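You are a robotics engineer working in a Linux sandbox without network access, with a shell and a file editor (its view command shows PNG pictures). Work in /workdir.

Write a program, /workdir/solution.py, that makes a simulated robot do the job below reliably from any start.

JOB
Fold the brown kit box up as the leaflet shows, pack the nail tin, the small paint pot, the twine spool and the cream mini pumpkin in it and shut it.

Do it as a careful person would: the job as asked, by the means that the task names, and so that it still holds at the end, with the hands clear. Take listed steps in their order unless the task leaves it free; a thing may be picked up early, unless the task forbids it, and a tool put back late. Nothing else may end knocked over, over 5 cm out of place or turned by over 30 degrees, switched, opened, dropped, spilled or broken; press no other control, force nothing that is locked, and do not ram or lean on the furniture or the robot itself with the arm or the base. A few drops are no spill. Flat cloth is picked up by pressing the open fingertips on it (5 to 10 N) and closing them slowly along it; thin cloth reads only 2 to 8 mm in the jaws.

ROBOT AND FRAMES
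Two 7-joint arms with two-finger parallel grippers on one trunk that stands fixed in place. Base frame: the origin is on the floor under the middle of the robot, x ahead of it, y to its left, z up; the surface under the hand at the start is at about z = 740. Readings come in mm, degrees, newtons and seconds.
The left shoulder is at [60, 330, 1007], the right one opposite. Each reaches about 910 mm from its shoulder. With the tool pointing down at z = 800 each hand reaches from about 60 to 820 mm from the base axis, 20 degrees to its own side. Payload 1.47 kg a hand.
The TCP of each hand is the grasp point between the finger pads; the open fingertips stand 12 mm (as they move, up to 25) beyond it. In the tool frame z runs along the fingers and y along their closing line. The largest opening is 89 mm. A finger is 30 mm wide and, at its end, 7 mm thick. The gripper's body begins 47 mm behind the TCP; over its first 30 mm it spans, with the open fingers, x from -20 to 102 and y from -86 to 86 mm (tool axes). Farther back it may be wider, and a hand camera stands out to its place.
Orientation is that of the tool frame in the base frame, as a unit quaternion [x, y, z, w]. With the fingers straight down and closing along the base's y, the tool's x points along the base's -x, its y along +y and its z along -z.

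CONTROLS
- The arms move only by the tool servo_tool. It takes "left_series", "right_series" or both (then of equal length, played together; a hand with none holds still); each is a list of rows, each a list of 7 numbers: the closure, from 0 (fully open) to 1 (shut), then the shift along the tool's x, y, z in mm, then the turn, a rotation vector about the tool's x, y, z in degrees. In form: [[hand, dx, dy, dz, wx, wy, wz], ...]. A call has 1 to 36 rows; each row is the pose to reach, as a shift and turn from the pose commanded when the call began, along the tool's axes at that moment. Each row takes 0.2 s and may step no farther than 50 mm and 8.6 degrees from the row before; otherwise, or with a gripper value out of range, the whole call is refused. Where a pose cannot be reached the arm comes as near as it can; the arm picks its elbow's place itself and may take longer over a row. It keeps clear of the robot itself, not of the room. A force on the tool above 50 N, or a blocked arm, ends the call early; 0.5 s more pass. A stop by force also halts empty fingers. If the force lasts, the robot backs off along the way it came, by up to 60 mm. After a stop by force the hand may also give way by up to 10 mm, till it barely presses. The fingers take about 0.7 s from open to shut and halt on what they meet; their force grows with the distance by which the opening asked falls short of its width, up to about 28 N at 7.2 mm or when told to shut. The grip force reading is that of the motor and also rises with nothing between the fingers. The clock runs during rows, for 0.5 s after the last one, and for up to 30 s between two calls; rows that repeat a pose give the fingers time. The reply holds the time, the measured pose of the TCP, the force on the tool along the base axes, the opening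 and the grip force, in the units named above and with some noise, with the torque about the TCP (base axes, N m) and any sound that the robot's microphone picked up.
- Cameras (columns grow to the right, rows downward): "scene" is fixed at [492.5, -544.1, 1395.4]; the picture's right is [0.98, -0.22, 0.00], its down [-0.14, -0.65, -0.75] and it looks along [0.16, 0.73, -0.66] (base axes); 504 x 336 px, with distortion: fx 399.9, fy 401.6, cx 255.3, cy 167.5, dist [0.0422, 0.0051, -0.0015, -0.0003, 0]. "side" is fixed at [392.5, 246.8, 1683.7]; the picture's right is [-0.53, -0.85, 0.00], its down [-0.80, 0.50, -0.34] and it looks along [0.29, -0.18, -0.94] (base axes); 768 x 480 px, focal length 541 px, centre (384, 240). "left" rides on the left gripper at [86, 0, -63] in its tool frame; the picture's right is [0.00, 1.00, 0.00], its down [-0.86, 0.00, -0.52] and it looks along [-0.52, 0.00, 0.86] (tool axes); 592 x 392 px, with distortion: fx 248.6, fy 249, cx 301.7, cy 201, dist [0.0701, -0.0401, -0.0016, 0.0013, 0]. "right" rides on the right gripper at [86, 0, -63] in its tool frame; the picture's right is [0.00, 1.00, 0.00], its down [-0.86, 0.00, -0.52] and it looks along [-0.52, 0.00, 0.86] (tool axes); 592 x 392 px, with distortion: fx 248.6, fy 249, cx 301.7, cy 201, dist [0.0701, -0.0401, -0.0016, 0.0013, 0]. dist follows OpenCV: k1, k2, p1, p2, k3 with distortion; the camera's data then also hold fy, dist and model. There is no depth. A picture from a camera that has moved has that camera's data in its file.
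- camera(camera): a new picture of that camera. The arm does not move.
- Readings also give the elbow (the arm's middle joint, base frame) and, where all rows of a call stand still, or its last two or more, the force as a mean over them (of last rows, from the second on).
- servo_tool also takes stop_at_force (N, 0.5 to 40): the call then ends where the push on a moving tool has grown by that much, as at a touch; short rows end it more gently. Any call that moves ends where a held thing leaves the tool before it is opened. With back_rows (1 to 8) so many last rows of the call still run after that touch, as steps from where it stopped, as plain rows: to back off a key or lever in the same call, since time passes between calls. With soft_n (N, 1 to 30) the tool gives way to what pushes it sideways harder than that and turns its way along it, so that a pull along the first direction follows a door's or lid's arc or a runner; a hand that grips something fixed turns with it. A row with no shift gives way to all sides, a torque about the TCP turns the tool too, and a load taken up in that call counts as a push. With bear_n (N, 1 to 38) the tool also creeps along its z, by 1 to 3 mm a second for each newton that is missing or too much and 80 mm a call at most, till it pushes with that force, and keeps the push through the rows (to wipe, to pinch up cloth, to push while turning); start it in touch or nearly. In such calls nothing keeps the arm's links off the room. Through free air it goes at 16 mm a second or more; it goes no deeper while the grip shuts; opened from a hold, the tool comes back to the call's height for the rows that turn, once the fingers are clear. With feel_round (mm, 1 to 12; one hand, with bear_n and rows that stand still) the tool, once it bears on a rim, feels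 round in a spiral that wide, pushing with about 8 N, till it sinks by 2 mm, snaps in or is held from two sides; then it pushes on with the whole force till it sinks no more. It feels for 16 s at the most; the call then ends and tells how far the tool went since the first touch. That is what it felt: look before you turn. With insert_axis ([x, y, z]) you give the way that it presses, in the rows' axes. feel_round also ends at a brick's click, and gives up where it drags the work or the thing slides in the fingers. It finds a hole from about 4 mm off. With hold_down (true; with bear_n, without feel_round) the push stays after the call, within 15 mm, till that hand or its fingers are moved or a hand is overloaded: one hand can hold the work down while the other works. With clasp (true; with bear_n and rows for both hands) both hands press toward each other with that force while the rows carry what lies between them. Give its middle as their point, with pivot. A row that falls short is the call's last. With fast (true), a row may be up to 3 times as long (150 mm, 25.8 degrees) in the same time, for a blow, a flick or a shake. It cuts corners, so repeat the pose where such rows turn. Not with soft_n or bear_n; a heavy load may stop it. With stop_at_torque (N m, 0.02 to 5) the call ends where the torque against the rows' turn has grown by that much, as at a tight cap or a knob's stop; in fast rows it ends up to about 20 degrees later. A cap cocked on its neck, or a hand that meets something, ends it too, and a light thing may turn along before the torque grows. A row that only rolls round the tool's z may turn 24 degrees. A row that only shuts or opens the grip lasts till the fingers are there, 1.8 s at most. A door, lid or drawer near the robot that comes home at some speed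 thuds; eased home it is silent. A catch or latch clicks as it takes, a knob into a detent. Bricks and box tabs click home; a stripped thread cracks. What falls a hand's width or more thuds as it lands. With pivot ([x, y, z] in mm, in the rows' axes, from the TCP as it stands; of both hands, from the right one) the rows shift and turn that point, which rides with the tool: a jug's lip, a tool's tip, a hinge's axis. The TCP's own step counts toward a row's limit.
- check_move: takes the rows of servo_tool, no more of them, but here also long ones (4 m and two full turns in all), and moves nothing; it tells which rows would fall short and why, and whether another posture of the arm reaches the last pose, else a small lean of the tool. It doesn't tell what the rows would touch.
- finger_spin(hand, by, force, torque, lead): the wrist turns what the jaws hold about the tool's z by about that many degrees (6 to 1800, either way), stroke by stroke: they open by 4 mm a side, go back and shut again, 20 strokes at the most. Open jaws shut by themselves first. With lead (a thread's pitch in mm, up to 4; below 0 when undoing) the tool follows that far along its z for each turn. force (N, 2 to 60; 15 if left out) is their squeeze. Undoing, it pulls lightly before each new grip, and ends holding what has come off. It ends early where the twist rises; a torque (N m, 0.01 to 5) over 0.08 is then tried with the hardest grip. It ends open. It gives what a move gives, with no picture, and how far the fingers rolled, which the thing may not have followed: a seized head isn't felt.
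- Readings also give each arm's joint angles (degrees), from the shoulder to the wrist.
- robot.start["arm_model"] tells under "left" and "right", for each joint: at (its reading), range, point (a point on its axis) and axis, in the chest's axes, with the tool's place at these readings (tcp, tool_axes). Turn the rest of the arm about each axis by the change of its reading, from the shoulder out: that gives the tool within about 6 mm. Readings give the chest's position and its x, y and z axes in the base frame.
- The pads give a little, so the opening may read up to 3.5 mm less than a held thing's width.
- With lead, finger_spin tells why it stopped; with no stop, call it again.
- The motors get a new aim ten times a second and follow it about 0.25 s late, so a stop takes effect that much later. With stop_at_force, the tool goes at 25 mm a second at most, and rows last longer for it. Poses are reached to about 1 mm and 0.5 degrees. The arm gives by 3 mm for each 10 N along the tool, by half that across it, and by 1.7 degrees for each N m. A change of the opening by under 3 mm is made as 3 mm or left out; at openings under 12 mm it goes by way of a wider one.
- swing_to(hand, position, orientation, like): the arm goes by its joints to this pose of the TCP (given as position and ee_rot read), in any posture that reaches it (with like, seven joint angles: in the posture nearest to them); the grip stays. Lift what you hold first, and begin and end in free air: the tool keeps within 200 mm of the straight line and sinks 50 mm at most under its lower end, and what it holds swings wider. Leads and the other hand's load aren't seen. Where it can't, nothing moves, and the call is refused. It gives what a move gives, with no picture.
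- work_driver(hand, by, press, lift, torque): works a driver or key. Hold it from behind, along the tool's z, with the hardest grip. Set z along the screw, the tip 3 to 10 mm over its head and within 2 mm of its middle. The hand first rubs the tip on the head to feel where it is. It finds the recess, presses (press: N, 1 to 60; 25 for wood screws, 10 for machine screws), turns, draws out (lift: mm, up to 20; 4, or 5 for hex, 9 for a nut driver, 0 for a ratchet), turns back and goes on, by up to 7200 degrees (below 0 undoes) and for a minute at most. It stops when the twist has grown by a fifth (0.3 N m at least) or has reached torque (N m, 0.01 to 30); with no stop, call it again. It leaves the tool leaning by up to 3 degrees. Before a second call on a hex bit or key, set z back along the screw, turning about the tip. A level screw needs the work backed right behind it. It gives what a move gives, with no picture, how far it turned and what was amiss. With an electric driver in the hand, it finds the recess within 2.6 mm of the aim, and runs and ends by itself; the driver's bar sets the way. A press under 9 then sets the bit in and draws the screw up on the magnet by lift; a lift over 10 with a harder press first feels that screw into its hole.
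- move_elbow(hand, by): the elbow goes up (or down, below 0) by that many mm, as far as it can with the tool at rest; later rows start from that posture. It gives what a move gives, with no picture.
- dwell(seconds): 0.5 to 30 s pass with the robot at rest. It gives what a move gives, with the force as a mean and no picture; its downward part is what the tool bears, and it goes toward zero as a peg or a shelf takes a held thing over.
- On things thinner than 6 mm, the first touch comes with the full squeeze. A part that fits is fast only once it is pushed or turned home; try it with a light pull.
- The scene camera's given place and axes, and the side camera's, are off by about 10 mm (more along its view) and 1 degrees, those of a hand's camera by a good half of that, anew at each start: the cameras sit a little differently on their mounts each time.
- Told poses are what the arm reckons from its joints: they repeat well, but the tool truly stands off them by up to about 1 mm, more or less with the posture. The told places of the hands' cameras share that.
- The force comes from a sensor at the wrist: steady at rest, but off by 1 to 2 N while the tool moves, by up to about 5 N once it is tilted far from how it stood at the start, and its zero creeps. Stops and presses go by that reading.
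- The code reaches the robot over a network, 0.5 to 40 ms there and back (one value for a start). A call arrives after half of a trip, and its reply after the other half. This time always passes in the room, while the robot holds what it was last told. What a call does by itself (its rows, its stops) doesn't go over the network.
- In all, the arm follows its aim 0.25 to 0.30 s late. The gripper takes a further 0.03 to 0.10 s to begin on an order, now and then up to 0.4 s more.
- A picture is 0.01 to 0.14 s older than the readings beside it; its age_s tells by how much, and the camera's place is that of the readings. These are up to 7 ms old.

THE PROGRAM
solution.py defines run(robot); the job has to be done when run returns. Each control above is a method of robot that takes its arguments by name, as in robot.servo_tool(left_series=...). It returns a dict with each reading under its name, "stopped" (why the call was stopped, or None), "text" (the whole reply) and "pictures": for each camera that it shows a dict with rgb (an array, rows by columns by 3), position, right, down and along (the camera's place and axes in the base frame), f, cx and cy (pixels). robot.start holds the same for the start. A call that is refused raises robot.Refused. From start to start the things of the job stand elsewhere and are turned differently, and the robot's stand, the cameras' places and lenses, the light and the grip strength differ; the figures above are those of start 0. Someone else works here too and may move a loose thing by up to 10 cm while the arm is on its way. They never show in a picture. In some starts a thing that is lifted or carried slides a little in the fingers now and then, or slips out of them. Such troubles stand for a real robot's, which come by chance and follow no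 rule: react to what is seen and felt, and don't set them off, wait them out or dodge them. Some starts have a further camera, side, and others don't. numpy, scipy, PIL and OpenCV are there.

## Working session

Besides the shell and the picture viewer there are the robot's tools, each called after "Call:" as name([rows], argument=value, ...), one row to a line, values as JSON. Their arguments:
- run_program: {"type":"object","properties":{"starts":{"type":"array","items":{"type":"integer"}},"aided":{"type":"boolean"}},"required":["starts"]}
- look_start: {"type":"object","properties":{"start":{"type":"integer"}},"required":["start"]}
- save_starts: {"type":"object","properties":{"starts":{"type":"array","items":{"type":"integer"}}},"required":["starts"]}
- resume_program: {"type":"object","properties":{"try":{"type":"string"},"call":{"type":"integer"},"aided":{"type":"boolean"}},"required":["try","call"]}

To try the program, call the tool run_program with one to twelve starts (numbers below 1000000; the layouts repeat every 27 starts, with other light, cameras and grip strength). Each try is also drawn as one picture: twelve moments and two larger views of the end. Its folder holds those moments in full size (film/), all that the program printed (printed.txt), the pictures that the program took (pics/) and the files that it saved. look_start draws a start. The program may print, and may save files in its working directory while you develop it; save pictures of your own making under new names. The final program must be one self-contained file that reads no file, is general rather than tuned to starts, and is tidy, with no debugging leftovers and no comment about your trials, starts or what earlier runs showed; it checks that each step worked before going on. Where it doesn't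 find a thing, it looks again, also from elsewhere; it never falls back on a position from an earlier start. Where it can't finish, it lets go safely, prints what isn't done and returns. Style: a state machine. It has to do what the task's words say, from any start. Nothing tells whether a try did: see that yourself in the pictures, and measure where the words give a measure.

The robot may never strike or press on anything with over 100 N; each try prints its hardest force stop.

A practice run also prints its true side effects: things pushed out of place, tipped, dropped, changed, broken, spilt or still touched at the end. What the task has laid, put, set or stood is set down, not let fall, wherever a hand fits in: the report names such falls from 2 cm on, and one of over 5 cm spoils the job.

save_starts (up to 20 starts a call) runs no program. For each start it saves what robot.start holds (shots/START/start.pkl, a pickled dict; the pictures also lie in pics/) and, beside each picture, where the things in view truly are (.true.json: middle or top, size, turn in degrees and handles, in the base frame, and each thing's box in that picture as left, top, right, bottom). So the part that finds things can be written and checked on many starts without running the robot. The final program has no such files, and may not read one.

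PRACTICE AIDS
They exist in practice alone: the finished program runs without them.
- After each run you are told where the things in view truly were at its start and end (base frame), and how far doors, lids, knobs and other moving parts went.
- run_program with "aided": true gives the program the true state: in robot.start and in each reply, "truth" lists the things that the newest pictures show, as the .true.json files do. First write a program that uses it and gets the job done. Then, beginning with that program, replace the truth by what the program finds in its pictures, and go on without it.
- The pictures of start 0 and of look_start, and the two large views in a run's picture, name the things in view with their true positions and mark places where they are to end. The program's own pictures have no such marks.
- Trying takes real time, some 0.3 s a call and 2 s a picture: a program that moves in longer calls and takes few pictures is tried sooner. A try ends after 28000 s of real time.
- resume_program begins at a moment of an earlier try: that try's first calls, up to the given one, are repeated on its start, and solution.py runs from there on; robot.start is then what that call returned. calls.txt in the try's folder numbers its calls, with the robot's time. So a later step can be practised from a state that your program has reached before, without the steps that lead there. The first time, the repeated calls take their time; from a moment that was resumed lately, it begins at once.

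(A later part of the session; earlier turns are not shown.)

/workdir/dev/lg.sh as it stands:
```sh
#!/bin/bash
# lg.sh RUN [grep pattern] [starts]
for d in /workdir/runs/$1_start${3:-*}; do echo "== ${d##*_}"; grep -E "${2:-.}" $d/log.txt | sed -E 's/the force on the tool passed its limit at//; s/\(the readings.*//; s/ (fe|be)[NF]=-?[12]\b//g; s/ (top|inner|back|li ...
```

Call:
run_program(starts=[12,28,29,34,40,48,49,52], aided=true)

```text
start 12: the program ran to its end; ended at 52 s after 45 calls; force stops 0; side effects: none; picture: runs/060_start12/film.png
truly, at the start (base frame, mm): brown kit box middle [594.0, -2.0, 741.0], turned 21.0 degrees; nail tin middle [836.0, 32.0, 753.0], turned -34.0 degrees; brown kit box inside top [594.0, 0.0, 743.0], turned 21.0 degrees; small paint pot middle [761.0, 181.0, 757.0], turned 152.0 degrees; twine spool middle [831.0, -187.0, 757.0], turned 125.0 degrees; cream mini pumpkin middle [738.0, -250.0, 758.0], turned -85.0 degrees; brown kit box left lid wing middle [426.0, 158.0, 741.0], turned to 0.0 degrees (shut 90.0, open 0.0); brown kit box lid middle [521.0, 191.0, 741.0], turned to -0.0 degrees (shut 90.0, open 0.0); brown kit box left back ear middle [453.0, 57.0, 741.0], turned to 0.0 degrees (shut 90.0, open 0.0); brown kit box lid flap middle [486.0, 281.0, 741.0], turned to 0.0 degrees (shut 90.0, open 0.0); brown kit box back wall middle [556.0, 97.0, 741.0], turned to -0.0 degrees (shut 90.0, open 0.0); brown kit box left front ear middle [529.0, -142.0, 741.0], turned to -0.0 degrees (shut 90.0, open 0.0); brown kit box right lid wing middle [613.0, 230.0, 741.0], turned to 0.0 degrees (shut 90.0, open 0.0); brown kit box left side middle [491.0, -41.0, 741.0], turned to 0.0 degrees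 (shut 90.0, open 0.0); brown kit box right back ear middle [660.0, 136.0, 741.0], turned to 0.0 degrees (shut 90.0, open 0.0); brown kit box wall top middle [642.0, -126.0, 741.0], turned to -0.0 degrees (shut 90.0, open 0.0)
truly, at the end (base frame, mm): brown kit box middle [594.0, -2.0, 741.0], turned 21.0 degrees; nail tin middle [836.0, 32.0, 753.0], turned -34.0 degrees; brown kit box inside top [594.0, 0.0, 743.0], turned 21.0 degrees; small paint pot middle [761.0, 181.0, 757.0], turned 152.0 degrees; twine spool middle [831.0, -187.0, 757.0], turned 125.0 degrees; cream mini pumpkin middle [738.0, -250.0, 758.0], turned -85.0 degrees; brown kit box inner wall middle [651.0, -151.0, 741.0], turned to 0.0 degrees (shut 90.0, open 0.0); brown kit box wall top middle [642.0, -126.0, 741.0], turned to -0.0 degrees (shut 90.0, open 0.0); brown kit box lid flap middle [486.0, 281.0, 741.0], turned to 0.0 degrees (shut 90.0, open 0.0); brown kit box front wall middle [632.0, -101.0, 741.0], turned to -0.0 degrees (shut 90.0, open 0.0); brown kit box right front ear middle [736.0, -63.0, 741.0], turned to -0.0 degrees (shut 90.0, open 0.0); large wheel middle [577.0, 460.0, 775.0], turned 180.0 degrees; brown kit box lid middle [521.0, 191.0, 741.0], turned to -0.0 degrees (shut 90.0, open 0.0); brown kit box left lid wing middle [426.0, 158.0, 741.0], turned to 0.0 degrees (shut 90.0, open 0.0); brown kit box left front ear middle [529.0, -142.0, 741.0], turned to -0.0 degrees (shut 90.0, open 0.0); stake side middle [635.0, 400.0, 769.0], turned -90.0 degrees
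truly, parts that move: brown kit box left lid wing turns from 90 (shut) to 0 (open) degrees: 0 at the start, 0 to 0 on the way, 0 at the end; brown kit box lid turns from 90 (shut) to 0 (open) degrees: -0 at the start, -0 to -0 on the way, -0 at the end; brown kit box left back ear turns from 90 (shut) to 0 (open) degrees: 0 at the start, 0 to 0 on the way, 0 at the end; brown kit box lid flap turns from 90 (shut) to 0 (open) degrees: 0 at the start, 0 to 0 on the way, 0 at the end; brown kit box back wall turns from 90 (shut) to 0 (open) degrees: -0 at the start, -0 to -0 on the way, -0 at the end; brown kit box left front ear turns from 90 (shut) to 0 (open) degrees: -0 at the start, -0 to -0 on the way, -0 at the end; brown kit box right lid wing turns from 90 (shut) to 0 (open) degrees: 0 at the start, 0 to 0 on the way, 0 at the end; brown kit box left side turns from 90 (shut) to 0 (open) degrees: 0 at the start, 0 to 0 on the way, 0 at the end

start 28: the program ran to its end; ended at 52 s after 45 calls; force stops 0; side effects: none; picture: runs/060_start28/film.png
truly, at the start (base frame, mm): brown kit box middle [566.0, 70.0, 741.0], turned -10.0 degrees; nail tin middle [787.0, 191.0, 753.0], turned 19.0 degrees; brown kit box inside top [566.0, 72.0, 743.0], turned -10.0 degrees; small paint pot middle [813.0, 27.0, 757.0], turned -53.0 degrees; twine spool middle [768.0, -116.0, 757.0], turned 27.0 degrees; cream mini pumpkin middle [606.0, -188.0, 758.0], turned 150.0 degrees; brown kit box left back ear middle [476.0, 193.0, 741.0], turned to 0.0 degrees (shut 90.0, open 0.0); brown kit box left side middle [457.0, 90.0, 741.0], turned to 0.0 degrees (shut 90.0, open 0.0); brown kit box left lid wing middle [504.0, 294.0, 741.0], turned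 to 0.0 degrees (shut 90.0, open 0.0); brown kit box back wall middle [585.0, 174.0, 741.0], turned to -0.0 degrees (shut 90.0, open 0.0); brown kit box left front ear middle [438.0, -16.0, 741.0], turned to -0.0 degrees (shut 90.0, open 0.0); brown kit box inner wall middle [537.0, -87.0, 741.0], turned to 0.0 degrees (shut 90.0, open 0.0); brown kit box lid middle [603.0, 273.0, 741.0], turned to 0.0 degrees (shut 90.0, open 0.0); brown kit box wall top middle [542.0, -61.0, 741.0], turned to -0.0 degrees (shut 90.0, open 0.0); brown kit box front wall middle [547.0, -34.0, 741.0], turned to -0.0 degrees (shut 90.0, open 0.0); brown kit box right back ear middle [693.0, 154.0, 741.0], turned to 0.0 degrees (shut 90.0, open 0.0)
truly, at the end (base frame, mm): brown kit box middle [566.0, 70.0, 741.0], turned -10.0 degrees; nail tin middle [787.0, 191.0, 753.0], turned 19.0 degrees; brown kit box inside top [566.0, 72.0, 743.0], turned -10.0 degrees; small paint pot middle [813.0, 27.0, 757.0], turned -53.0 degrees; twine spool middle [768.0, -116.0, 757.0], turned 27.0 degrees; cream mini pumpkin middle [606.0, -188.0, 758.0], turned 150.0 degrees; brown kit box inner wall middle [537.0, -87.0, 741.0], turned to 0.0 degrees (shut 90.0, open 0.0); brown kit box right front ear middle [655.0, -55.0, 741.0], turned to -0.0 degrees (shut 90.0, open 0.0); brown kit box wall top middle [542.0, -61.0, 741.0], turned to -0.0 degrees (shut 90.0, open 0.0); brown kit box front wall middle [547.0, -34.0, 741.0], turned to -0.0 degrees (shut 90.0, open 0.0); brown kit box left lid wing middle [504.0, 294.0, 741.0], turned to 0.0 degrees (shut 90.0, open 0.0); brown kit box left back ear middle [476.0, 193.0, 741.0], turned to 0.0 degrees (shut 90.0, open 0.0); stake side middle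 [585.0, 450.0, 769.0], turned -90.0 degrees; large wheel middle [527.0, 510.0, 775.0], turned 180.0 degrees; brown kit box left front ear middle [438.0, -16.0, 741.0], turned to -0.0 degrees (shut 90.0, open 0.0); brown kit box lid middle [603.0, 273.0, 741.0], turned to 0.0 degrees (shut 90.0, open 0.0)
truly, parts that move: brown kit box left back ear turns from 90 (shut) to 0 (open) degrees: 0 at the start, 0 to 0 on the way, 0 at the end; brown kit box left side turns from 90 (shut) to 0 (open) degrees: 0 at the start, 0 to 0 on the way, 0 at the end; brown kit box left lid wing turns from 90 (shut) to 0 (open) degrees: 0 at the start, 0 to 0 on the way, 0 at the end; brown kit box back wall turns from 90 (shut) to 0 (open) degrees: -0 at the start, -0 to -0 on the way, -0 at the end; brown kit box left front ear turns from 90 (shut) to 0 (open) degrees: -0 at the start, -0 to -0 on the way, -0 at the end; brown kit box inner wall turns from 90 (shut) to 0 (open) degrees: 0 at the start, 0 to 0 on the way, 0 at the end; brown kit box lid turns from 90 (shut) to 0 (open) degrees: 0 at the start, 0 to 0 on the way, 0 at the end; brown kit box wall top turns from 90 (shut) to 0 (open) degrees: -0 at the start, -0 to -0 on the way, -0 at the end

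start 29: the program ran to its end; ended at 54 s after 45 calls; force stops 0; side effects: none; picture: runs/060_start29/film.png
truly, at the start (base frame, mm): brown kit box middle [596.0, 140.0, 741.0], turned 169.0 degrees; nail tin middle [722.0, 450.0, 753.0], turned 172.0 degrees; brown kit box inside top [595.0, 138.0, 743.0], turned 169.0 degrees; small paint pot middle [796.0, 221.0, 757.0], turned 13.0 degrees; twine spool middle [817.0, 28.0, 757.0], turned 148.0 degrees; cream mini pumpkin middle [782.0, -93.0, 758.0], turned 87.0 degrees; brown kit box right lid wing middle [457.0, -46.0, 741.0], turned to 0.0 degrees (shut 90.0, open 0.0); brown kit box lid middle [556.0, -63.0, 741.0], turned to 0.0 degrees (shut 90.0, open 0.0); brown kit box right back ear middle [467.0, 58.0, 741.0], turned to 0.0 degrees (shut 90.0, open 0.0); brown kit box lid flap middle [538.0, -157.0, 741.0], turned to 0.0 degrees (shut 90.0, open 0.0); brown kit box back wall middle [575.0, 36.0, 741.0], turned to -0.0 degrees (shut 90.0, open 0.0); brown kit box left lid wing middle [654.0, -85.0, 741.0], turned to 0.0 degrees (shut 90.0, open 0.0); brown kit box right side middle [487.0, 161.0, 741.0], turned to 0.0 degrees (shut 90.0, open 0.0); brown kit box left back ear middle [684.0, 15.0, 741.0], turned to 0.0 degrees (shut 90.0, open 0.0); brown kit box right front ear middle [508.0, 266.0, 741.0], turned to -0.0 degrees (shut 90.0, open 0.0); brown kit box left side middle [704.0, 119.0, 741.0], turned to 0.0 degrees (shut 90.0, open 0.0)
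truly, at the end (base frame, mm): brown kit box middle [596.0, 140.0, 741.0], turned 169.0 degrees; nail tin middle [722.0, 450.0, 753.0], turned 172.0 degrees; brown kit box inside top [595.0, 138.0, 743.0], turned 169.0 degrees; small paint pot middle [796.0, 221.0, 757.0], turned 13.0 degrees; twine spool middle [817.0, 28.0, 757.0], turned 148.0 degrees; cream mini pumpkin middle [782.0, -93.0, 758.0], turned 87.0 degrees; brown kit box left lid wing middle [654.0, -85.0, 741.0], turned to 0.0 degrees (shut 90.0, open 0.0); brown kit box left back ear middle [684.0, 15.0, 741.0], turned to 0.0 degrees (shut 90.0, open 0.0); brown kit box right front ear middle [508.0, 266.0, 741.0], turned to -0.0 degrees (shut 90.0, open 0.0); brown kit box left side middle [704.0, 119.0, 741.0], turned to 0.0 degrees (shut 90.0, open 0.0); brown kit box lid middle [556.0, -63.0, 741.0], turned to 0.0 degrees (shut 90.0, open 0.0); brown kit box right side middle [487.0, 161.0, 741.0], turned to 0.0 degrees (shut 90.0, open 0.0); brown kit box back wall middle [575.0, 36.0, 741.0], turned to -0.0 degrees (shut 90.0, open 0.0); brown kit box lid flap middle [538.0, -157.0, 741.0], turned to 0.0 degrees (shut 90.0, open 0.0); brown kit box inner wall middle [626.0, 297.0, 741.0], turned to 0.0 degrees (shut 90.0, open 0.0); brown kit box wall top middle [621.0, 271.0, 741.0], turned to -0.0 degrees (shut 90.0, open 0.0)
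truly, parts that move: brown kit box right lid wing turns from 90 (shut) to 0 (open) degrees: 0 at the start, 0 to 0 on the way, 0 at the end; brown kit box lid turns from 90 (shut) to 0 (open) degrees: 0 at the start, 0 to 0 on the way, 0 at the end; brown kit box right back ear turns from 90 (shut) to 0 (open) degrees: 0 at the start, 0 to 0 on the way, 0 at the end; brown kit box lid flap turns from 90 (shut) to 0 (open) degrees: 0 at the start, 0 to 0 on the way, 0 at the end; brown kit box back wall turns from 90 (shut) to 0 (open) degrees: -0 at the start, -0 to -0 on the way, -0 at the end; brown kit box left lid wing turns from 90 (shut) to 0 (open) degrees: 0 at the start, 0 to 0 on the way, 0 at the end; brown kit box right side turns from 90 (shut) to 0 (open) degrees: 0 at the start, 0 to 0 on the way, 0 at the end; brown kit box left back ear turns from 90 (shut) to 0 (open) degrees: 0 at the start, 0 to 0 on the way, 0 at the end

start 34: the program ran to its end; ended at 52 s after 45 calls; force stops 0; side effects: none; picture: runs/060_start34/film.png
truly, at the start (base frame, mm): brown kit box middle [534.0, -58.0, 741.0], turned 177.0 degrees; nail tin middle [828.0, 58.0, 753.0], turned 180.0 degrees; brown kit box inside top [534.0, -60.0, 743.0], turned 177.0 degrees; small paint pot middle [743.0, 19.0, 757.0], turned 83.0 degrees; twine spool middle [794.0, -303.0, 757.0], turned 88.0 degrees; cream mini pumpkin middle [790.0, -132.0, 758.0], turned 21.0 degrees; brown kit box right lid wing middle [422.0, -262.0, 741.0], turned to 0.0 degrees (shut 90.0, open 0.0); brown kit box right back ear middle [418.0, -157.0, 741.0], turned to 0.0 degrees (shut 90.0, open 0.0); brown kit box right front ear middle [429.0, 55.0, 741.0],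 turned to -0.0 degrees (shut 90.0, open 0.0); brown kit box inner wall middle [542.0, 102.0, 741.0], turned to 0.0 degrees (shut 90.0, open 0.0); brown kit box wall top middle [541.0, 75.0, 741.0], turned to -0.0 degrees (shut 90.0, open 0.0); brown kit box lid middle [523.0, -264.0, 741.0], turned to 0.0 degrees (shut 90.0, open 0.0); brown kit box front wall middle [539.0, 47.0, 741.0], turned to -0.0 degrees (shut 90.0, open 0.0); brown kit box back wall middle [528.0, -164.0, 741.0], turned to -0.0 degrees (shut 90.0, open 0.0); brown kit box lid flap middle [518.0, -360.0, 741.0], turned to 0.0 degrees (shut 90.0, open 0.0); brown kit box right side middle [423.0, -52.0, 741.0], turned to 0.0 degrees (shut 90.0, open 0.0)
truly, at the end (base frame, mm): brown kit box middle [534.0, -58.0, 741.0], turned 177.0 degrees; nail tin middle [828.0, 58.0, 753.0], turned 180.0 degrees; brown kit box inside top [534.0, -60.0, 743.0], turned 177.0 degrees; small paint pot middle [743.0, 19.0, 757.0], turned 83.0 degrees; twine spool middle [794.0, -303.0, 757.0], turned 88.0 degrees; cream mini pumpkin middle [790.0, -132.0, 758.0], turned 21.0 degrees; kit box leaflet middle [973.0, -68.0, 873.0], turned -90.0 degrees; brown kit box left back ear middle [638.0, -169.0, 741.0], turned to 0.0 degrees (shut 90.0, open 0.0); brown kit box left side middle [644.0, -64.0, 741.0], turned to 0.0 degrees (shut 90.0, open 0.0); brown kit box left lid wing middle [623.0, -273.0, 741.0], turned to 0.0 degrees (shut 90.0, open 0.0); brown kit box left front ear middle [650.0, 43.0, 741.0], turned to -0.0 degrees (shut 90.0, open 0.0); stake side middle [585.0, 450.0, 769.0], turned -90.0 degrees; brown kit box back wall middle [528.0, -164.0, 741.0], turned to -0.0 degrees (shut 90.0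, open 0.0); wheel rack middle [585.0, 480.0, 748.0], turned -90.0 degrees; brown kit box lid middle [523.0, -264.0, 741.0], turned to 0.0 degrees (shut 90.0, open 0.0); small wheel middle [637.0, 510.0, 769.0], turned 0.0 degrees
truly, parts that move: brown kit box right lid wing turns from 90 (shut) to 0 (open) degrees: 0 at the start, 0 to 0 on the way, 0 at the end; brown kit box right back ear turns from 90 (shut) to 0 (open) degrees: 0 at the start, 0 to 0 on the way, 0 at the end; brown kit box right front ear turns from 90 (shut) to 0 (open) degrees: -0 at the start, -0 to -0 on the way, -0 at the end; brown kit box inner wall turns from 90 (shut) to 0 (open) degrees: 0 at the start, 0 to 0 on the way, 0 at the end; brown kit box wall top turns from 90 (shut) to 0 (open) degrees: -0 at the start, -0 to -0 on the way, -0 at the end; brown kit box lid turns from 90 (shut) to 0 (open) degrees: 0 at the start, 0 to 0 on the way, 0 at the end; brown kit box front wall turns from 90 (shut) to 0 (open) degrees: -0 at the start, -0 to -0 on the way, -0 at the end; brown kit box back wall turns from 90 (shut) to 0 (open) degrees: -0 at the start, -0 to -0 on the way, -0 at the end

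start 40: the program ran to its end; ended at 52 s after 45 calls; force stops 0; side effects: none; picture: runs/060_start40/film.png
truly, at the start (base frame, mm): brown kit box middle [554.0, 136.0, 741.0], turned 180.0 degrees; nail tin middle [755.0, 171.0, 753.0], turned 50.0 degrees; brown kit box inside top [554.0, 134.0, 743.0], turned 180.0 degrees; small paint pot middle [803.0, 68.0, 757.0], turned 93.0 degrees; twine spool middle [797.0, -6.0, 757.0], turned 161.0 degrees; cream mini pumpkin middle [825.0, -103.0, 758.0], turned -151.0 degrees; brown kit box right lid wing middle [453.0, -74.0, 741.0], turned to 0.0 degrees (shut 90.0, open 0.0); brown kit box right front ear middle [443.0, 243.0, 741.0], turned to -0.0 degrees (shut 90.0, open 0.0); brown kit box lid flap middle [553.0, -166.0, 741.0], turned to 0.0 degrees (shut 90.0, open 0.0); brown kit box lid middle [553.0, -70.0, 741.0], turned to 0.0 degrees (shut 90.0, open 0.0); brown kit box right side middle [443.0, 136.0, 741.0], turned to 0.0 degrees (shut 90.0, open 0.0); brown kit box right back ear middle [443.0, 31.0, 741.0], turned to 0.0 degrees (shut 90.0, open 0.0); brown kit box front wall middle [554.0, 242.0, 741.0], turned to -0.0 degrees (shut 90.0, open 0.0); brown kit box wall top middle [554.0, 269.0, 741.0], turned to -0.0 degrees (shut 90.0, open 0.0); brown kit box inner wall middle [554.0, 296.0, 741.0], turned to 0.0 degrees (shut 90.0, open 0.0); brown kit box back wall middle [554.0, 30.0, 741.0], turned to -0.0 degrees (shut 90.0, open 0.0)
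truly, at the end (base frame, mm): brown kit box middle [554.0, 136.0, 741.0], turned 180.0 degrees; nail tin middle [755.0, 171.0, 753.0], turned 50.0 degrees; brown kit box inside top [554.0, 134.0, 743.0], turned 180.0 degrees; small paint pot middle [803.0, 68.0, 757.0], turned 93.0 degrees; twine spool middle [732.0, -68.0, 757.0], turned 164.0 degrees; cream mini pumpkin middle [825.0, -103.0, 758.0], turned -151.0 degrees; brown kit box left lid wing middle [654.0, -74.0, 741.0], turned to 0.0 degrees (shut 90.0, open 0.0); brown kit box right front ear middle [443.0, 243.0, 741.0], turned to -0.0 degrees (shut 90.0, open 0.0); kit box leaflet middle [973.0, 86.0, 873.0], turned -90.0 degrees; brown kit box inner wall middle [554.0, 296.0, 741.0], turned to 0.0 degrees (shut 90.0, open 0.0); brown kit box left back ear middle [664.0, 31.0, 741.0], turned to 0.0 degrees (shut 90.0, open 0.0); brown kit box wall top middle [554.0, 269.0, 741.0], turned to -0.0 degrees (shut 90.0, open 0.0); brown kit box front wall middle [554.0, 242.0, 741.0], turned to -0.0 degrees (shut 90.0, open 0.0); brown kit box right side middle [443.0, 136.0, 741.0], turned to 0.0 degrees (shut 90.0, open 0.0); brown kit box lid middle [553.0, -70.0, 741.0], turned to 0.0 degrees (shut 90.0, open 0.0); brown kit box lid flap middle [553.0, -166.0, 741.0], turned to 0.0 degrees (shut 90.0, open 0.0)
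truly, parts that move: brown kit box right lid wing turns from 90 (shut) to 0 (open) degrees: 0 at the start, 0 to 0 on the way, 0 at the end; brown kit box right front ear turns from 90 (shut) to 0 (open) degrees: -0 at the start, -0 to -0 on the way, -0 at the end; brown kit box lid flap turns from 90 (shut) to 0 (open) degrees: 0 at the start, 0 to 0 on the way, 0 at the end; brown kit box lid turns from 90 (shut) to 0 (open) degrees: 0 at the start, 0 to 0 on the way, 0 at the end; brown kit box right side turns from 90 (shut) to 0 (open) degrees: 0 at the start, 0 to 0 on the way, 0 at the end; brown kit box right back ear turns from 90 (shut) to 0 (open) degrees: 0 at the start, 0 to 0 on the way, 0 at the end; brown kit box front wall turns from 90 (shut) to 0 (open) degrees: -0 at the start, -0 to -0 on the way, -0 at the end; brown kit box wall top turns from 90 (shut) to 0 (open) degrees: -0 at the start, -0 to -0 on the way, -0 at the end

start 48: the program ran to its end; ended at 46 s after 44 calls; force stops 0; side effects: none; picture: runs/060_start48/film.png
truly, at the start (base frame, mm): brown kit box middle [594.0, 58.0, 741.0], turned 21.0 degrees; nail tin middle [868.0, 193.0, 753.0], turned -151.0 degrees; brown kit box inside top [593.0, 60.0, 743.0], turned 21.0 degrees; small paint pot middle [793.0, 215.0, 757.0], turned 160.0 degrees; twine spool middle [758.0, 141.0, 757.0], turned -162.0 degrees; cream mini pumpkin middle [819.0, 0.0, 758.0], turned -137.0 degrees; brown kit box left lid wing middle [425.0, 218.0, 741.0], turned to 0.0 degrees (shut 90.0, open 0.0); brown kit box lid flap middle [486.0, 340.0, 741.0], turned to 0.0 degrees (shut 90.0, open 0.0); brown kit box left front ear middle [529.0, -82.0, 741.0], turned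 to -0.0 degrees (shut 90.0, open 0.0); brown kit box left side middle [491.0, 19.0, 741.0], turned to 0.0 degrees (shut 90.0, open 0.0); brown kit box lid middle [520.0, 251.0, 741.0], turned to -0.0 degrees (shut 90.0, open 0.0); brown kit box left back ear middle [453.0, 117.0, 741.0], turned to 0.0 degrees (shut 90.0, open 0.0); brown kit box back wall middle [556.0, 157.0, 741.0], turned to -0.0 degrees (shut 90.0, open 0.0); brown kit box right lid wing middle [613.0, 290.0, 741.0], turned to 0.0 degrees (shut 90.0, open 0.0); brown kit box front wall middle [632.0, -41.0, 741.0], turned to -0.0 degrees (shut 90.0, open 0.0); brown kit box wall top middle [642.0, -66.0, 741.0], turned to -0.0 degrees (shut 90.0, open 0.0)
truly, at the end (base frame, mm): brown kit box middle [594.0, 58.0, 741.0], turned 21.0 degrees; nail tin middle [868.0, 193.0, 753.0], turned -151.0 degrees; brown kit box inside top [593.0, 60.0, 743.0], turned 21.0 degrees; small paint pot middle [793.0, 215.0, 757.0], turned 160.0 degrees; twine spool middle [758.0, 141.0, 757.0], turned -162.0 degrees; cream mini pumpkin middle [837.0, -56.0, 758.0], turned -138.0 degrees; brown kit box right front ear middle [736.0, -3.0, 741.0], turned to -0.0 degrees (shut 90.0, open 0.0); brown kit box right side middle [697.0, 98.0, 741.0], turned to 0.0 degrees (shut 90.0, open 0.0); kit box leaflet middle [1024.0, 50.0, 873.0], turned -90.0 degrees; brown kit box wall top middle [642.0, -66.0, 741.0], turned to -0.0 degrees (shut 90.0, open 0.0); brown kit box inner wall middle [651.0, -91.0, 741.0], turned to 0.0 degrees (shut 90.0, open 0.0); brown kit box front wall middle [632.0, -41.0, 741.0], turned to -0.0 degrees (shut 90.0, open 0.0); brown kit box right back ear middle [660.0, 196.0, 741.0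], turned to 0.0 degrees (shut 90.0, open 0.0); brown kit box left front ear middle [529.0, -82.0, 741.0], turned to -0.0 degrees (shut 90.0, open 0.0); brown kit box back wall middle [556.0, 157.0, 741.0], turned to -0.0 degrees (shut 90.0, open 0.0); brown kit box left side middle [491.0, 19.0, 741.0], turned to 0.0 degrees (shut 90.0, open 0.0)
truly, parts that move: brown kit box left lid wing turns from 90 (shut) to 0 (open) degrees: 0 at the start, 0 to 0 on the way, 0 at the end; brown kit box lid flap turns from 90 (shut) to 0 (open) degrees: 0 at the start, 0 to 0 on the way, 0 at the end; brown kit box left front ear turns from 90 (shut) to 0 (open) degrees: -0 at the start, -0 to -0 on the way, -0 at the end; brown kit box left side turns from 90 (shut) to 0 (open) degrees: 0 at the start, 0 to 0 on the way, 0 at the end; brown kit box lid turns from 90 (shut) to 0 (open) degrees: -0 at the start, -0 to -0 on the way, -0 at the end; brown kit box left back ear turns from 90 (shut) to 0 (open) degrees: 0 at the start, 0 to 0 on the way, 0 at the end; brown kit box back wall turns from 90 (shut) to 0 (open) degrees: -0 at the start, -0 to -0 on the way, -0 at the end; brown kit box right lid wing turns from 90 (shut) to 0 (open) degrees: 0 at the start, 0 to 0 on the way, 0 at the end

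start 49: the program ran to its end; ended at 55 s after 45 calls; force stops 0; side effects: none; picture: runs/060_start49/film.png
truly, at the start (base frame, mm): brown kit box middle [622.0, 29.0, 741.0], turned 158.0 degrees; nail tin middle [859.0, 278.0, 753.0], turned -155.0 degrees; brown kit box inside top [621.0, 27.0, 743.0], turned 158.0 degrees; small paint pot middle [881.0, 130.0, 757.0], turned 50.0 degrees; twine spool middle [809.0, -138.0, 757.0], turned -67.0 degrees; cream mini pumpkin middle [812.0, -34.0, 758.0], turned -78.0 degrees; brown kit box lid flap middle [510.0, -252.0, 741.0], turned to 0.0 degrees (shut 90.0, open 0.0); brown kit box lid middle [545.0, -163.0, 741.0], turned to 0.0 degrees (shut 90.0, open 0.0); brown kit box right lid wing middle [451.0, -129.0, 741.0], turned to 0.0 degrees (shut 90.0, open 0.0); brown kit box left lid wing middle [638.0, -203.0, 741.0], turned to 0.0 degrees (shut 90.0, open 0.0); brown kit box back wall middle [583.0, -70.0, 741.0], turned to -0.0 degrees (shut 90.0, open 0.0); brown kit box right back ear middle [480.0, -28.0, 741.0], turned to 0.0 degrees (shut 90.0, open 0.0); brown kit box left back ear middle [685.0, -110.0, 741.0], turned to 0.0 degrees (shut 90.0, open 0.0); brown kit box right side middle [519.0, 70.0, 741.0], turned to 0.0 degrees (shut 90.0, open 0.0); brown kit box right front ear middle [559.0, 169.0, 741.0], turned to -0.0 degrees (shut 90.0, open 0.0); brown kit box left side middle [725.0, -12.0, 741.0], turned to 0.0 degrees (shut 90.0, open 0.0)
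truly, at the end (base frame, mm): brown kit box middle [622.0, 29.0, 741.0], turned 158.0 degrees; nail tin middle [859.0, 278.0, 753.0], turned -155.0 degrees; brown kit box inside top [621.0, 27.0, 743.0], turned 158.0 degrees; small paint pot middle [881.0, 130.0, 757.0], turned 50.0 degrees; twine spool middle [809.0, -138.0, 757.0], turned -67.0 degrees; cream mini pumpkin middle [812.0, -34.0, 758.0], turned -78.0 degrees; brown kit box left side middle [725.0, -12.0, 741.0], turned to 0.0 degrees (shut 90.0, open 0.0); brown kit box left front ear middle [764.0, 87.0, 741.0], turned to -0.0 degrees (shut 90.0, open 0.0); brown kit box left back ear middle [685.0, -110.0, 741.0], turned to 0.0 degrees (shut 90.0, open 0.0); kit box leaflet middle [1030.0, 36.0, 873.0], turned -91.0 degrees; brown kit box front wall middle [661.0, 127.0, 741.0], turned to -0.0 degrees (shut 90.0, open 0.0); brown kit box back wall middle [583.0, -70.0, 741.0], turned to -0.0 degrees (shut 90.0, open 0.0); brown kit box wall top middle [671.0, 152.0, 741.0], turned to -0.0 degrees (shut 90.0, open 0.0); brown kit box left lid wing middle [638.0, -203.0, 741.0], turned to 0.0 degrees (shut 90.0, open 0.0); brown kit box inner wall middle [681.0, 177.0, 741.0], turned to 0.0 degrees (shut 90.0, open 0.0); brown kit box right front ear middle [559.0, 169.0, 741.0], turned to -0.0 degrees (shut 90.0, open 0.0)
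truly, parts that move: brown kit box lid flap turns from 90 (shut) to 0 (open) degrees: 0 at the start, 0 to 0 on the way, 0 at the end; brown kit box lid turns from 90 (shut) to 0 (open) degrees: 0 at the start, 0 to 0 on the way, 0 at the end; brown kit box right lid wing turns from 90 (shut) to 0 (open) degrees: 0 at the start, 0 to 0 on the way, 0 at the end; brown kit box left lid wing turns from 90 (shut) to 0 (open) degrees: 0 at the start, 0 to 0 on the way, 0 at the end; brown kit box back wall turns from 90 (shut) to 0 (open) degrees: -0 at the start, -0 to -0 on the way, -0 at the end; brown kit box right back ear turns from 90 (shut) to 0 (open) degrees: 0 at the start, 0 to 0 on the way, 0 at the end; brown kit box left back ear turns from 90 (shut) to 0 (open) degrees: 0 at the start, 0 to 0 on the way, 0 at the end; brown kit box right side turns from 90 (shut) to 0 (open) degrees: 0 at the start, 0 to 0 on the way, 0 at the end

start 52: the program ran to its end; ended at 62 s after 46 calls; force stops 0; side effects: none; picture: runs/060_start52/film.png
truly, at the start (base frame, mm): brown kit box middle [545.0, 227.0, 741.0], turned -164.0 degrees; nail tin middle [775.0, 431.0, 753.0], turned -168.0 degrees; brown kit box inside top [545.0, 225.0, 743.0], turned -164.0 degrees; small paint pot middle [769.0, 177.0, 757.0], turned -26.0 degrees; twine spool middle [803.0, -49.0, 757.0], turned 100.0 degrees; cream mini pumpkin middle [783.0, 38.0, 758.0], turned 161.0 degrees; brown kit box right front ear middle [409.0, 299.0, 741.0], turned to -0.0 degrees (shut 90.0, open 0.0); brown kit box front wall middle [516.0, 328.0, 741.0], turned to -0.0 degrees (shut 90.0, open 0.0); brown kit box wall top middle [508.0, 355.0, 741.0], turned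 to -0.0 degrees (shut 90.0, open 0.0); brown kit box right side middle [439.0, 196.0, 741.0], turned to 0.0 degrees (shut 90.0, open 0.0); brown kit box inner wall middle [501.0, 380.0, 741.0], turned to 0.0 degrees (shut 90.0, open 0.0); brown kit box left front ear middle [622.0, 360.0, 741.0], turned to -0.0 degrees (shut 90.0, open 0.0); brown kit box right back ear middle [468.0, 95.0, 741.0], turned to 0.0 degrees (shut 90.0, open 0.0); brown kit box left side middle [651.0, 257.0, 741.0], turned to 0.0 degrees (shut 90.0, open 0.0); brown kit box right lid wing middle [506.0, -2.0, 741.0], turned to 0.0 degrees (shut 90.0, open 0.0); brown kit box back wall middle [574.0, 125.0, 741.0], turned to -0.0 degrees (shut 90.0, open 0.0)
truly, at the end (base frame, mm): brown kit box middle [545.0, 227.0, 741.0], turned -164.0 degrees; nail tin middle [775.0, 431.0, 753.0], turned -168.0 degrees; brown kit box inside top [545.0, 225.0, 743.0], turned -164.0 degrees; small paint pot middle [769.0, 177.0, 757.0], turned -26.0 degrees; twine spool middle [803.0, -49.0, 757.0], turned 100.0 degrees; cream mini pumpkin middle [783.0, 38.0, 758.0], turned 161.0 degrees; brown kit box left lid wing middle [699.0, 53.0, 741.0], turned to 0.0 degrees (shut 90.0, open 0.0); kit box leaflet middle [968.0, 109.0, 873.0], turned -87.0 degrees; brown kit box left back ear middle [680.0, 156.0, 741.0], turned to 0.0 degrees (shut 90.0, open 0.0); brown kit box lid middle [602.0, 28.0, 741.0], turned to 0.0 degrees (shut 90.0, open 0.0); brown kit box lid flap middle [628.0, -64.0, 741.0], turned to 0.0 degrees (shut 90.0, open 0.0); brown kit box back wall middle [574.0, 125.0, 741.0], turned to -0.0 degrees (shut 90.0, open 0.0); napkin holder middle [580.0, -455.0, 774.0], turned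 -90.0 degrees; brown kit box left side middle [651.0, 257.0, 741.0], turned to 0.0 degrees (shut 90.0, open 0.0); brown kit box right lid wing middle [506.0, -2.0, 741.0], turned to 0.0 degrees (shut 90.0, open 0.0); brown kit box right back ear middle [468.0, 95.0, 741.0], turned to 0.0 degrees (shut 90.0, open 0.0)
truly, parts that move: brown kit box right front ear turns from 90 (shut) to 0 (open) degrees: -0 at the start, -0 to -0 on the way, -0 at the end; brown kit box front wall turns from 90 (shut) to 0 (open) degrees: -0 at the start, -0 to -0 on the way, -0 at the end; brown kit box wall top turns from 90 (shut) to 0 (open) degrees: -0 at the start, -0 to -0 on the way, -0 at the end; brown kit box right side turns from 90 (shut) to 0 (open) degrees: 0 at the start, 0 to 0 on the way, 0 at the end; brown kit box inner wall turns from 90 (shut) to 0 (open) degrees: 0 at the start, 0 to 0 on the way, 0 at the end; brown kit box left front ear turns from 90 (shut) to 0 (open) degrees: -0 at the start, -0 to -0 on the way, -0 at the end; brown kit box right back ear turns from 90 (shut) to 0 (open) degrees: 0 at the start, 0 to 0 on the way, 0 at the end; brown kit box left side turns from 90 (shut) to 0 (open) degrees: 0 at the start, 0 to 0 on the way, 0 at the end
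```

```bash
cd /workdir; dev/lg.sh 060
```

```text
== start12
16s #8 survey1 [595.4 -3.3] 20.8 met[92 90 54 88 79 98 46 98] | d[-0.8 1.7] 0.2 edge 445.0 0.58
nail tin [836. 32.] left -21 36 z150:[0. 0.] z90:[0. 0.] z40:[0. 0.]
small paint pot [761. 181.] left -12 8 z150:[0. 0.] z90:[0. 0.] z40:[0. 0.]
twine spool [ 831. -187.] right 11 24 z150:[0. 0.] z90:[0. 0.] z40:[0. 0.]
cream mini pumpkin [ 738. -250.] right 7 0 z150:[0. 0.] z90:[0. 0.] z40:[0. 0.]
== start28
16s #8 survey1 [566.1 70.2] -10.3 met[99 92 91 84 89 92 93 84] | d[-0.1 -0.2] 0.3 edge 395.5 0.15
nail tin [787. 191.] left -11 12 z150:[0. 0.] z90:[0. 0.] z40:[0. 0.]
small paint pot [813. 27.] left -22 30 z150:[0. 0.] z90:[0. 0.] z40:[0. 0.]
twine spool [ 768. -116.] right 17 12 z150:[0. 0.] z90:[0. 0.] z40:[0. 0.]
cream mini pumpkin [ 606. -188.] right 15 0 z150:[0. 0.] z90:[0. 0.] z40:[0. 0.]
== start29
16s #8 survey1 [595.3 139.9] -11.3 met[84 74 93 78 92 80 98 56] | d[ 0.7 -0.3] 0.3 edge 393.6 -0.26
nail tin [722. 450.] left 10 0 z150:[0. 0.] z90:[0. 0.] z40:[0. 0.]
small paint pot [796. 221.] left -8 14 z150:[0. 0.] z90:[0. 0.] z40:[0. 0.]
twine spool [817. 28.] left -22 32 z150:[0. 0.] z90:[0. 0.] z40:[0. 0.]
cream mini pumpkin [782. -93.] right 18 18 z150:[0. 0.] z90:[0. 0.] z40:[0. 0.]
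== start34
16s #8 survey1 [533.1 -58.2] -3.4 met[78 90 94 76 81 79 78 42] | d[ 0.8 -0.3] 0.4 edge 392.5 -0.40
nail tin [828. 58.] left -20 32 z150:[0. 0.] z90:[0. 0.] z40:[0. 0.]
small paint pot [743. 19.] left -24 16 z150:[0. 0.] z90:[0. 0.] z40:[0. 0.]
twine spool [ 794. -303.] right 2 12 z150:[0. 0.] z90:[0. 0.] z40:[0. 0.]
cream mini pumpkin [ 790. -132.] right 15 16 z150:[0. 0.] z90:[0. 0.] z40:[0. 0.]
== start40
15s #8 survey1 [554.7 136.2] -0.1 met[99 97 90 86 91 90 25 37] | d[-0.7 0.2] 0.1 edge 396.1 -0.07
nail tin [755. 171.] left -13 6 z150:[0. 0.] z90:[0. 0.] z40:[0. 0.]
small paint pot [803. 68.] left -49 28 z150:[0. 0.] z90:[0. 0.] z40:[0. 0.]
twine spool [797. -6.] right 39 30 z150:[0. 0.] z90:[0. 0.] z40:[-44. -41.]
cream mini pumpkin [ 825. -103.] right 17 26 z150:[0. 0.] z90:[0. 0.] z40:[0. 0.]
== start48
15s #8 survey1 [593.4 57.3] 20.7 met[90 92 90 93 74 91 82 74] | d[0.8 0.5] 0.3 edge 443.8 -0.22
nail tin [868. 193.] left -10 32 z150:[0. 0.] z90:[0. 0.] z40:[0. 0.]
small paint pot [793. 215.] left -9 14 z150:[0. 0.] z90:[0. 0.] z40:[0. 0.]
twine spool [758. 141.] left -30 8 z150:[0. 0.] z90:[0. 0.] z40:[0. 0.]
cream mini pumpkin [819. 0.] left -23 34 z150:[0. 0.] z90:[0. 0.] z40:[ 18. -56.]
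== start49
16s #8 survey1 [621.8 29.1] -21.7 met[96 79 97 91 95 81 94 30] | d[0.2 0. ] -0.3 edge 444.6 -0.13
nail tin [859. 278.] left -4 28 z150:[0. 0.] z90:[0. 0.] z40:[0. 0.]
small paint pot [881. 130.] left -14 40 z150:[0. 0.] z90:[0. 0.] z40:[0. 0.]
twine spool [ 809. -138.] right 14 20 z150:[0. 0.] z90:[0. 0.] z40:[0. 0.]
cream mini pumpkin [812. -34.] right 21 30 z150:[0. 0.] z90:[0. 0.] z40:[0. 0.]
== start52
16s #8 survey1 [545.7 226.3] 15.4 met[88 89 90 91 93 85 54 54] | d[-0.5 -0.8] 0.6 edge 392.8 -0.46
nail tin [775. 431.] left 8 8 z150:[0. 0.] z90:[0. 0.] z40:[0. 0.]
small paint pot [769. 177.] left -12 10 z150:[0. 0.] z90:[0. 0.] z40:[0. 0.]
twine spool [803. -49.] right 21 26 z150:[0. 0.] z90:[0. 0.] z40:[0. 0.]
cream mini pumpkin [783. 38.] left -22 22 z150:[0. 0.] z90:[0. 0.] z40:[0. 0.]
```

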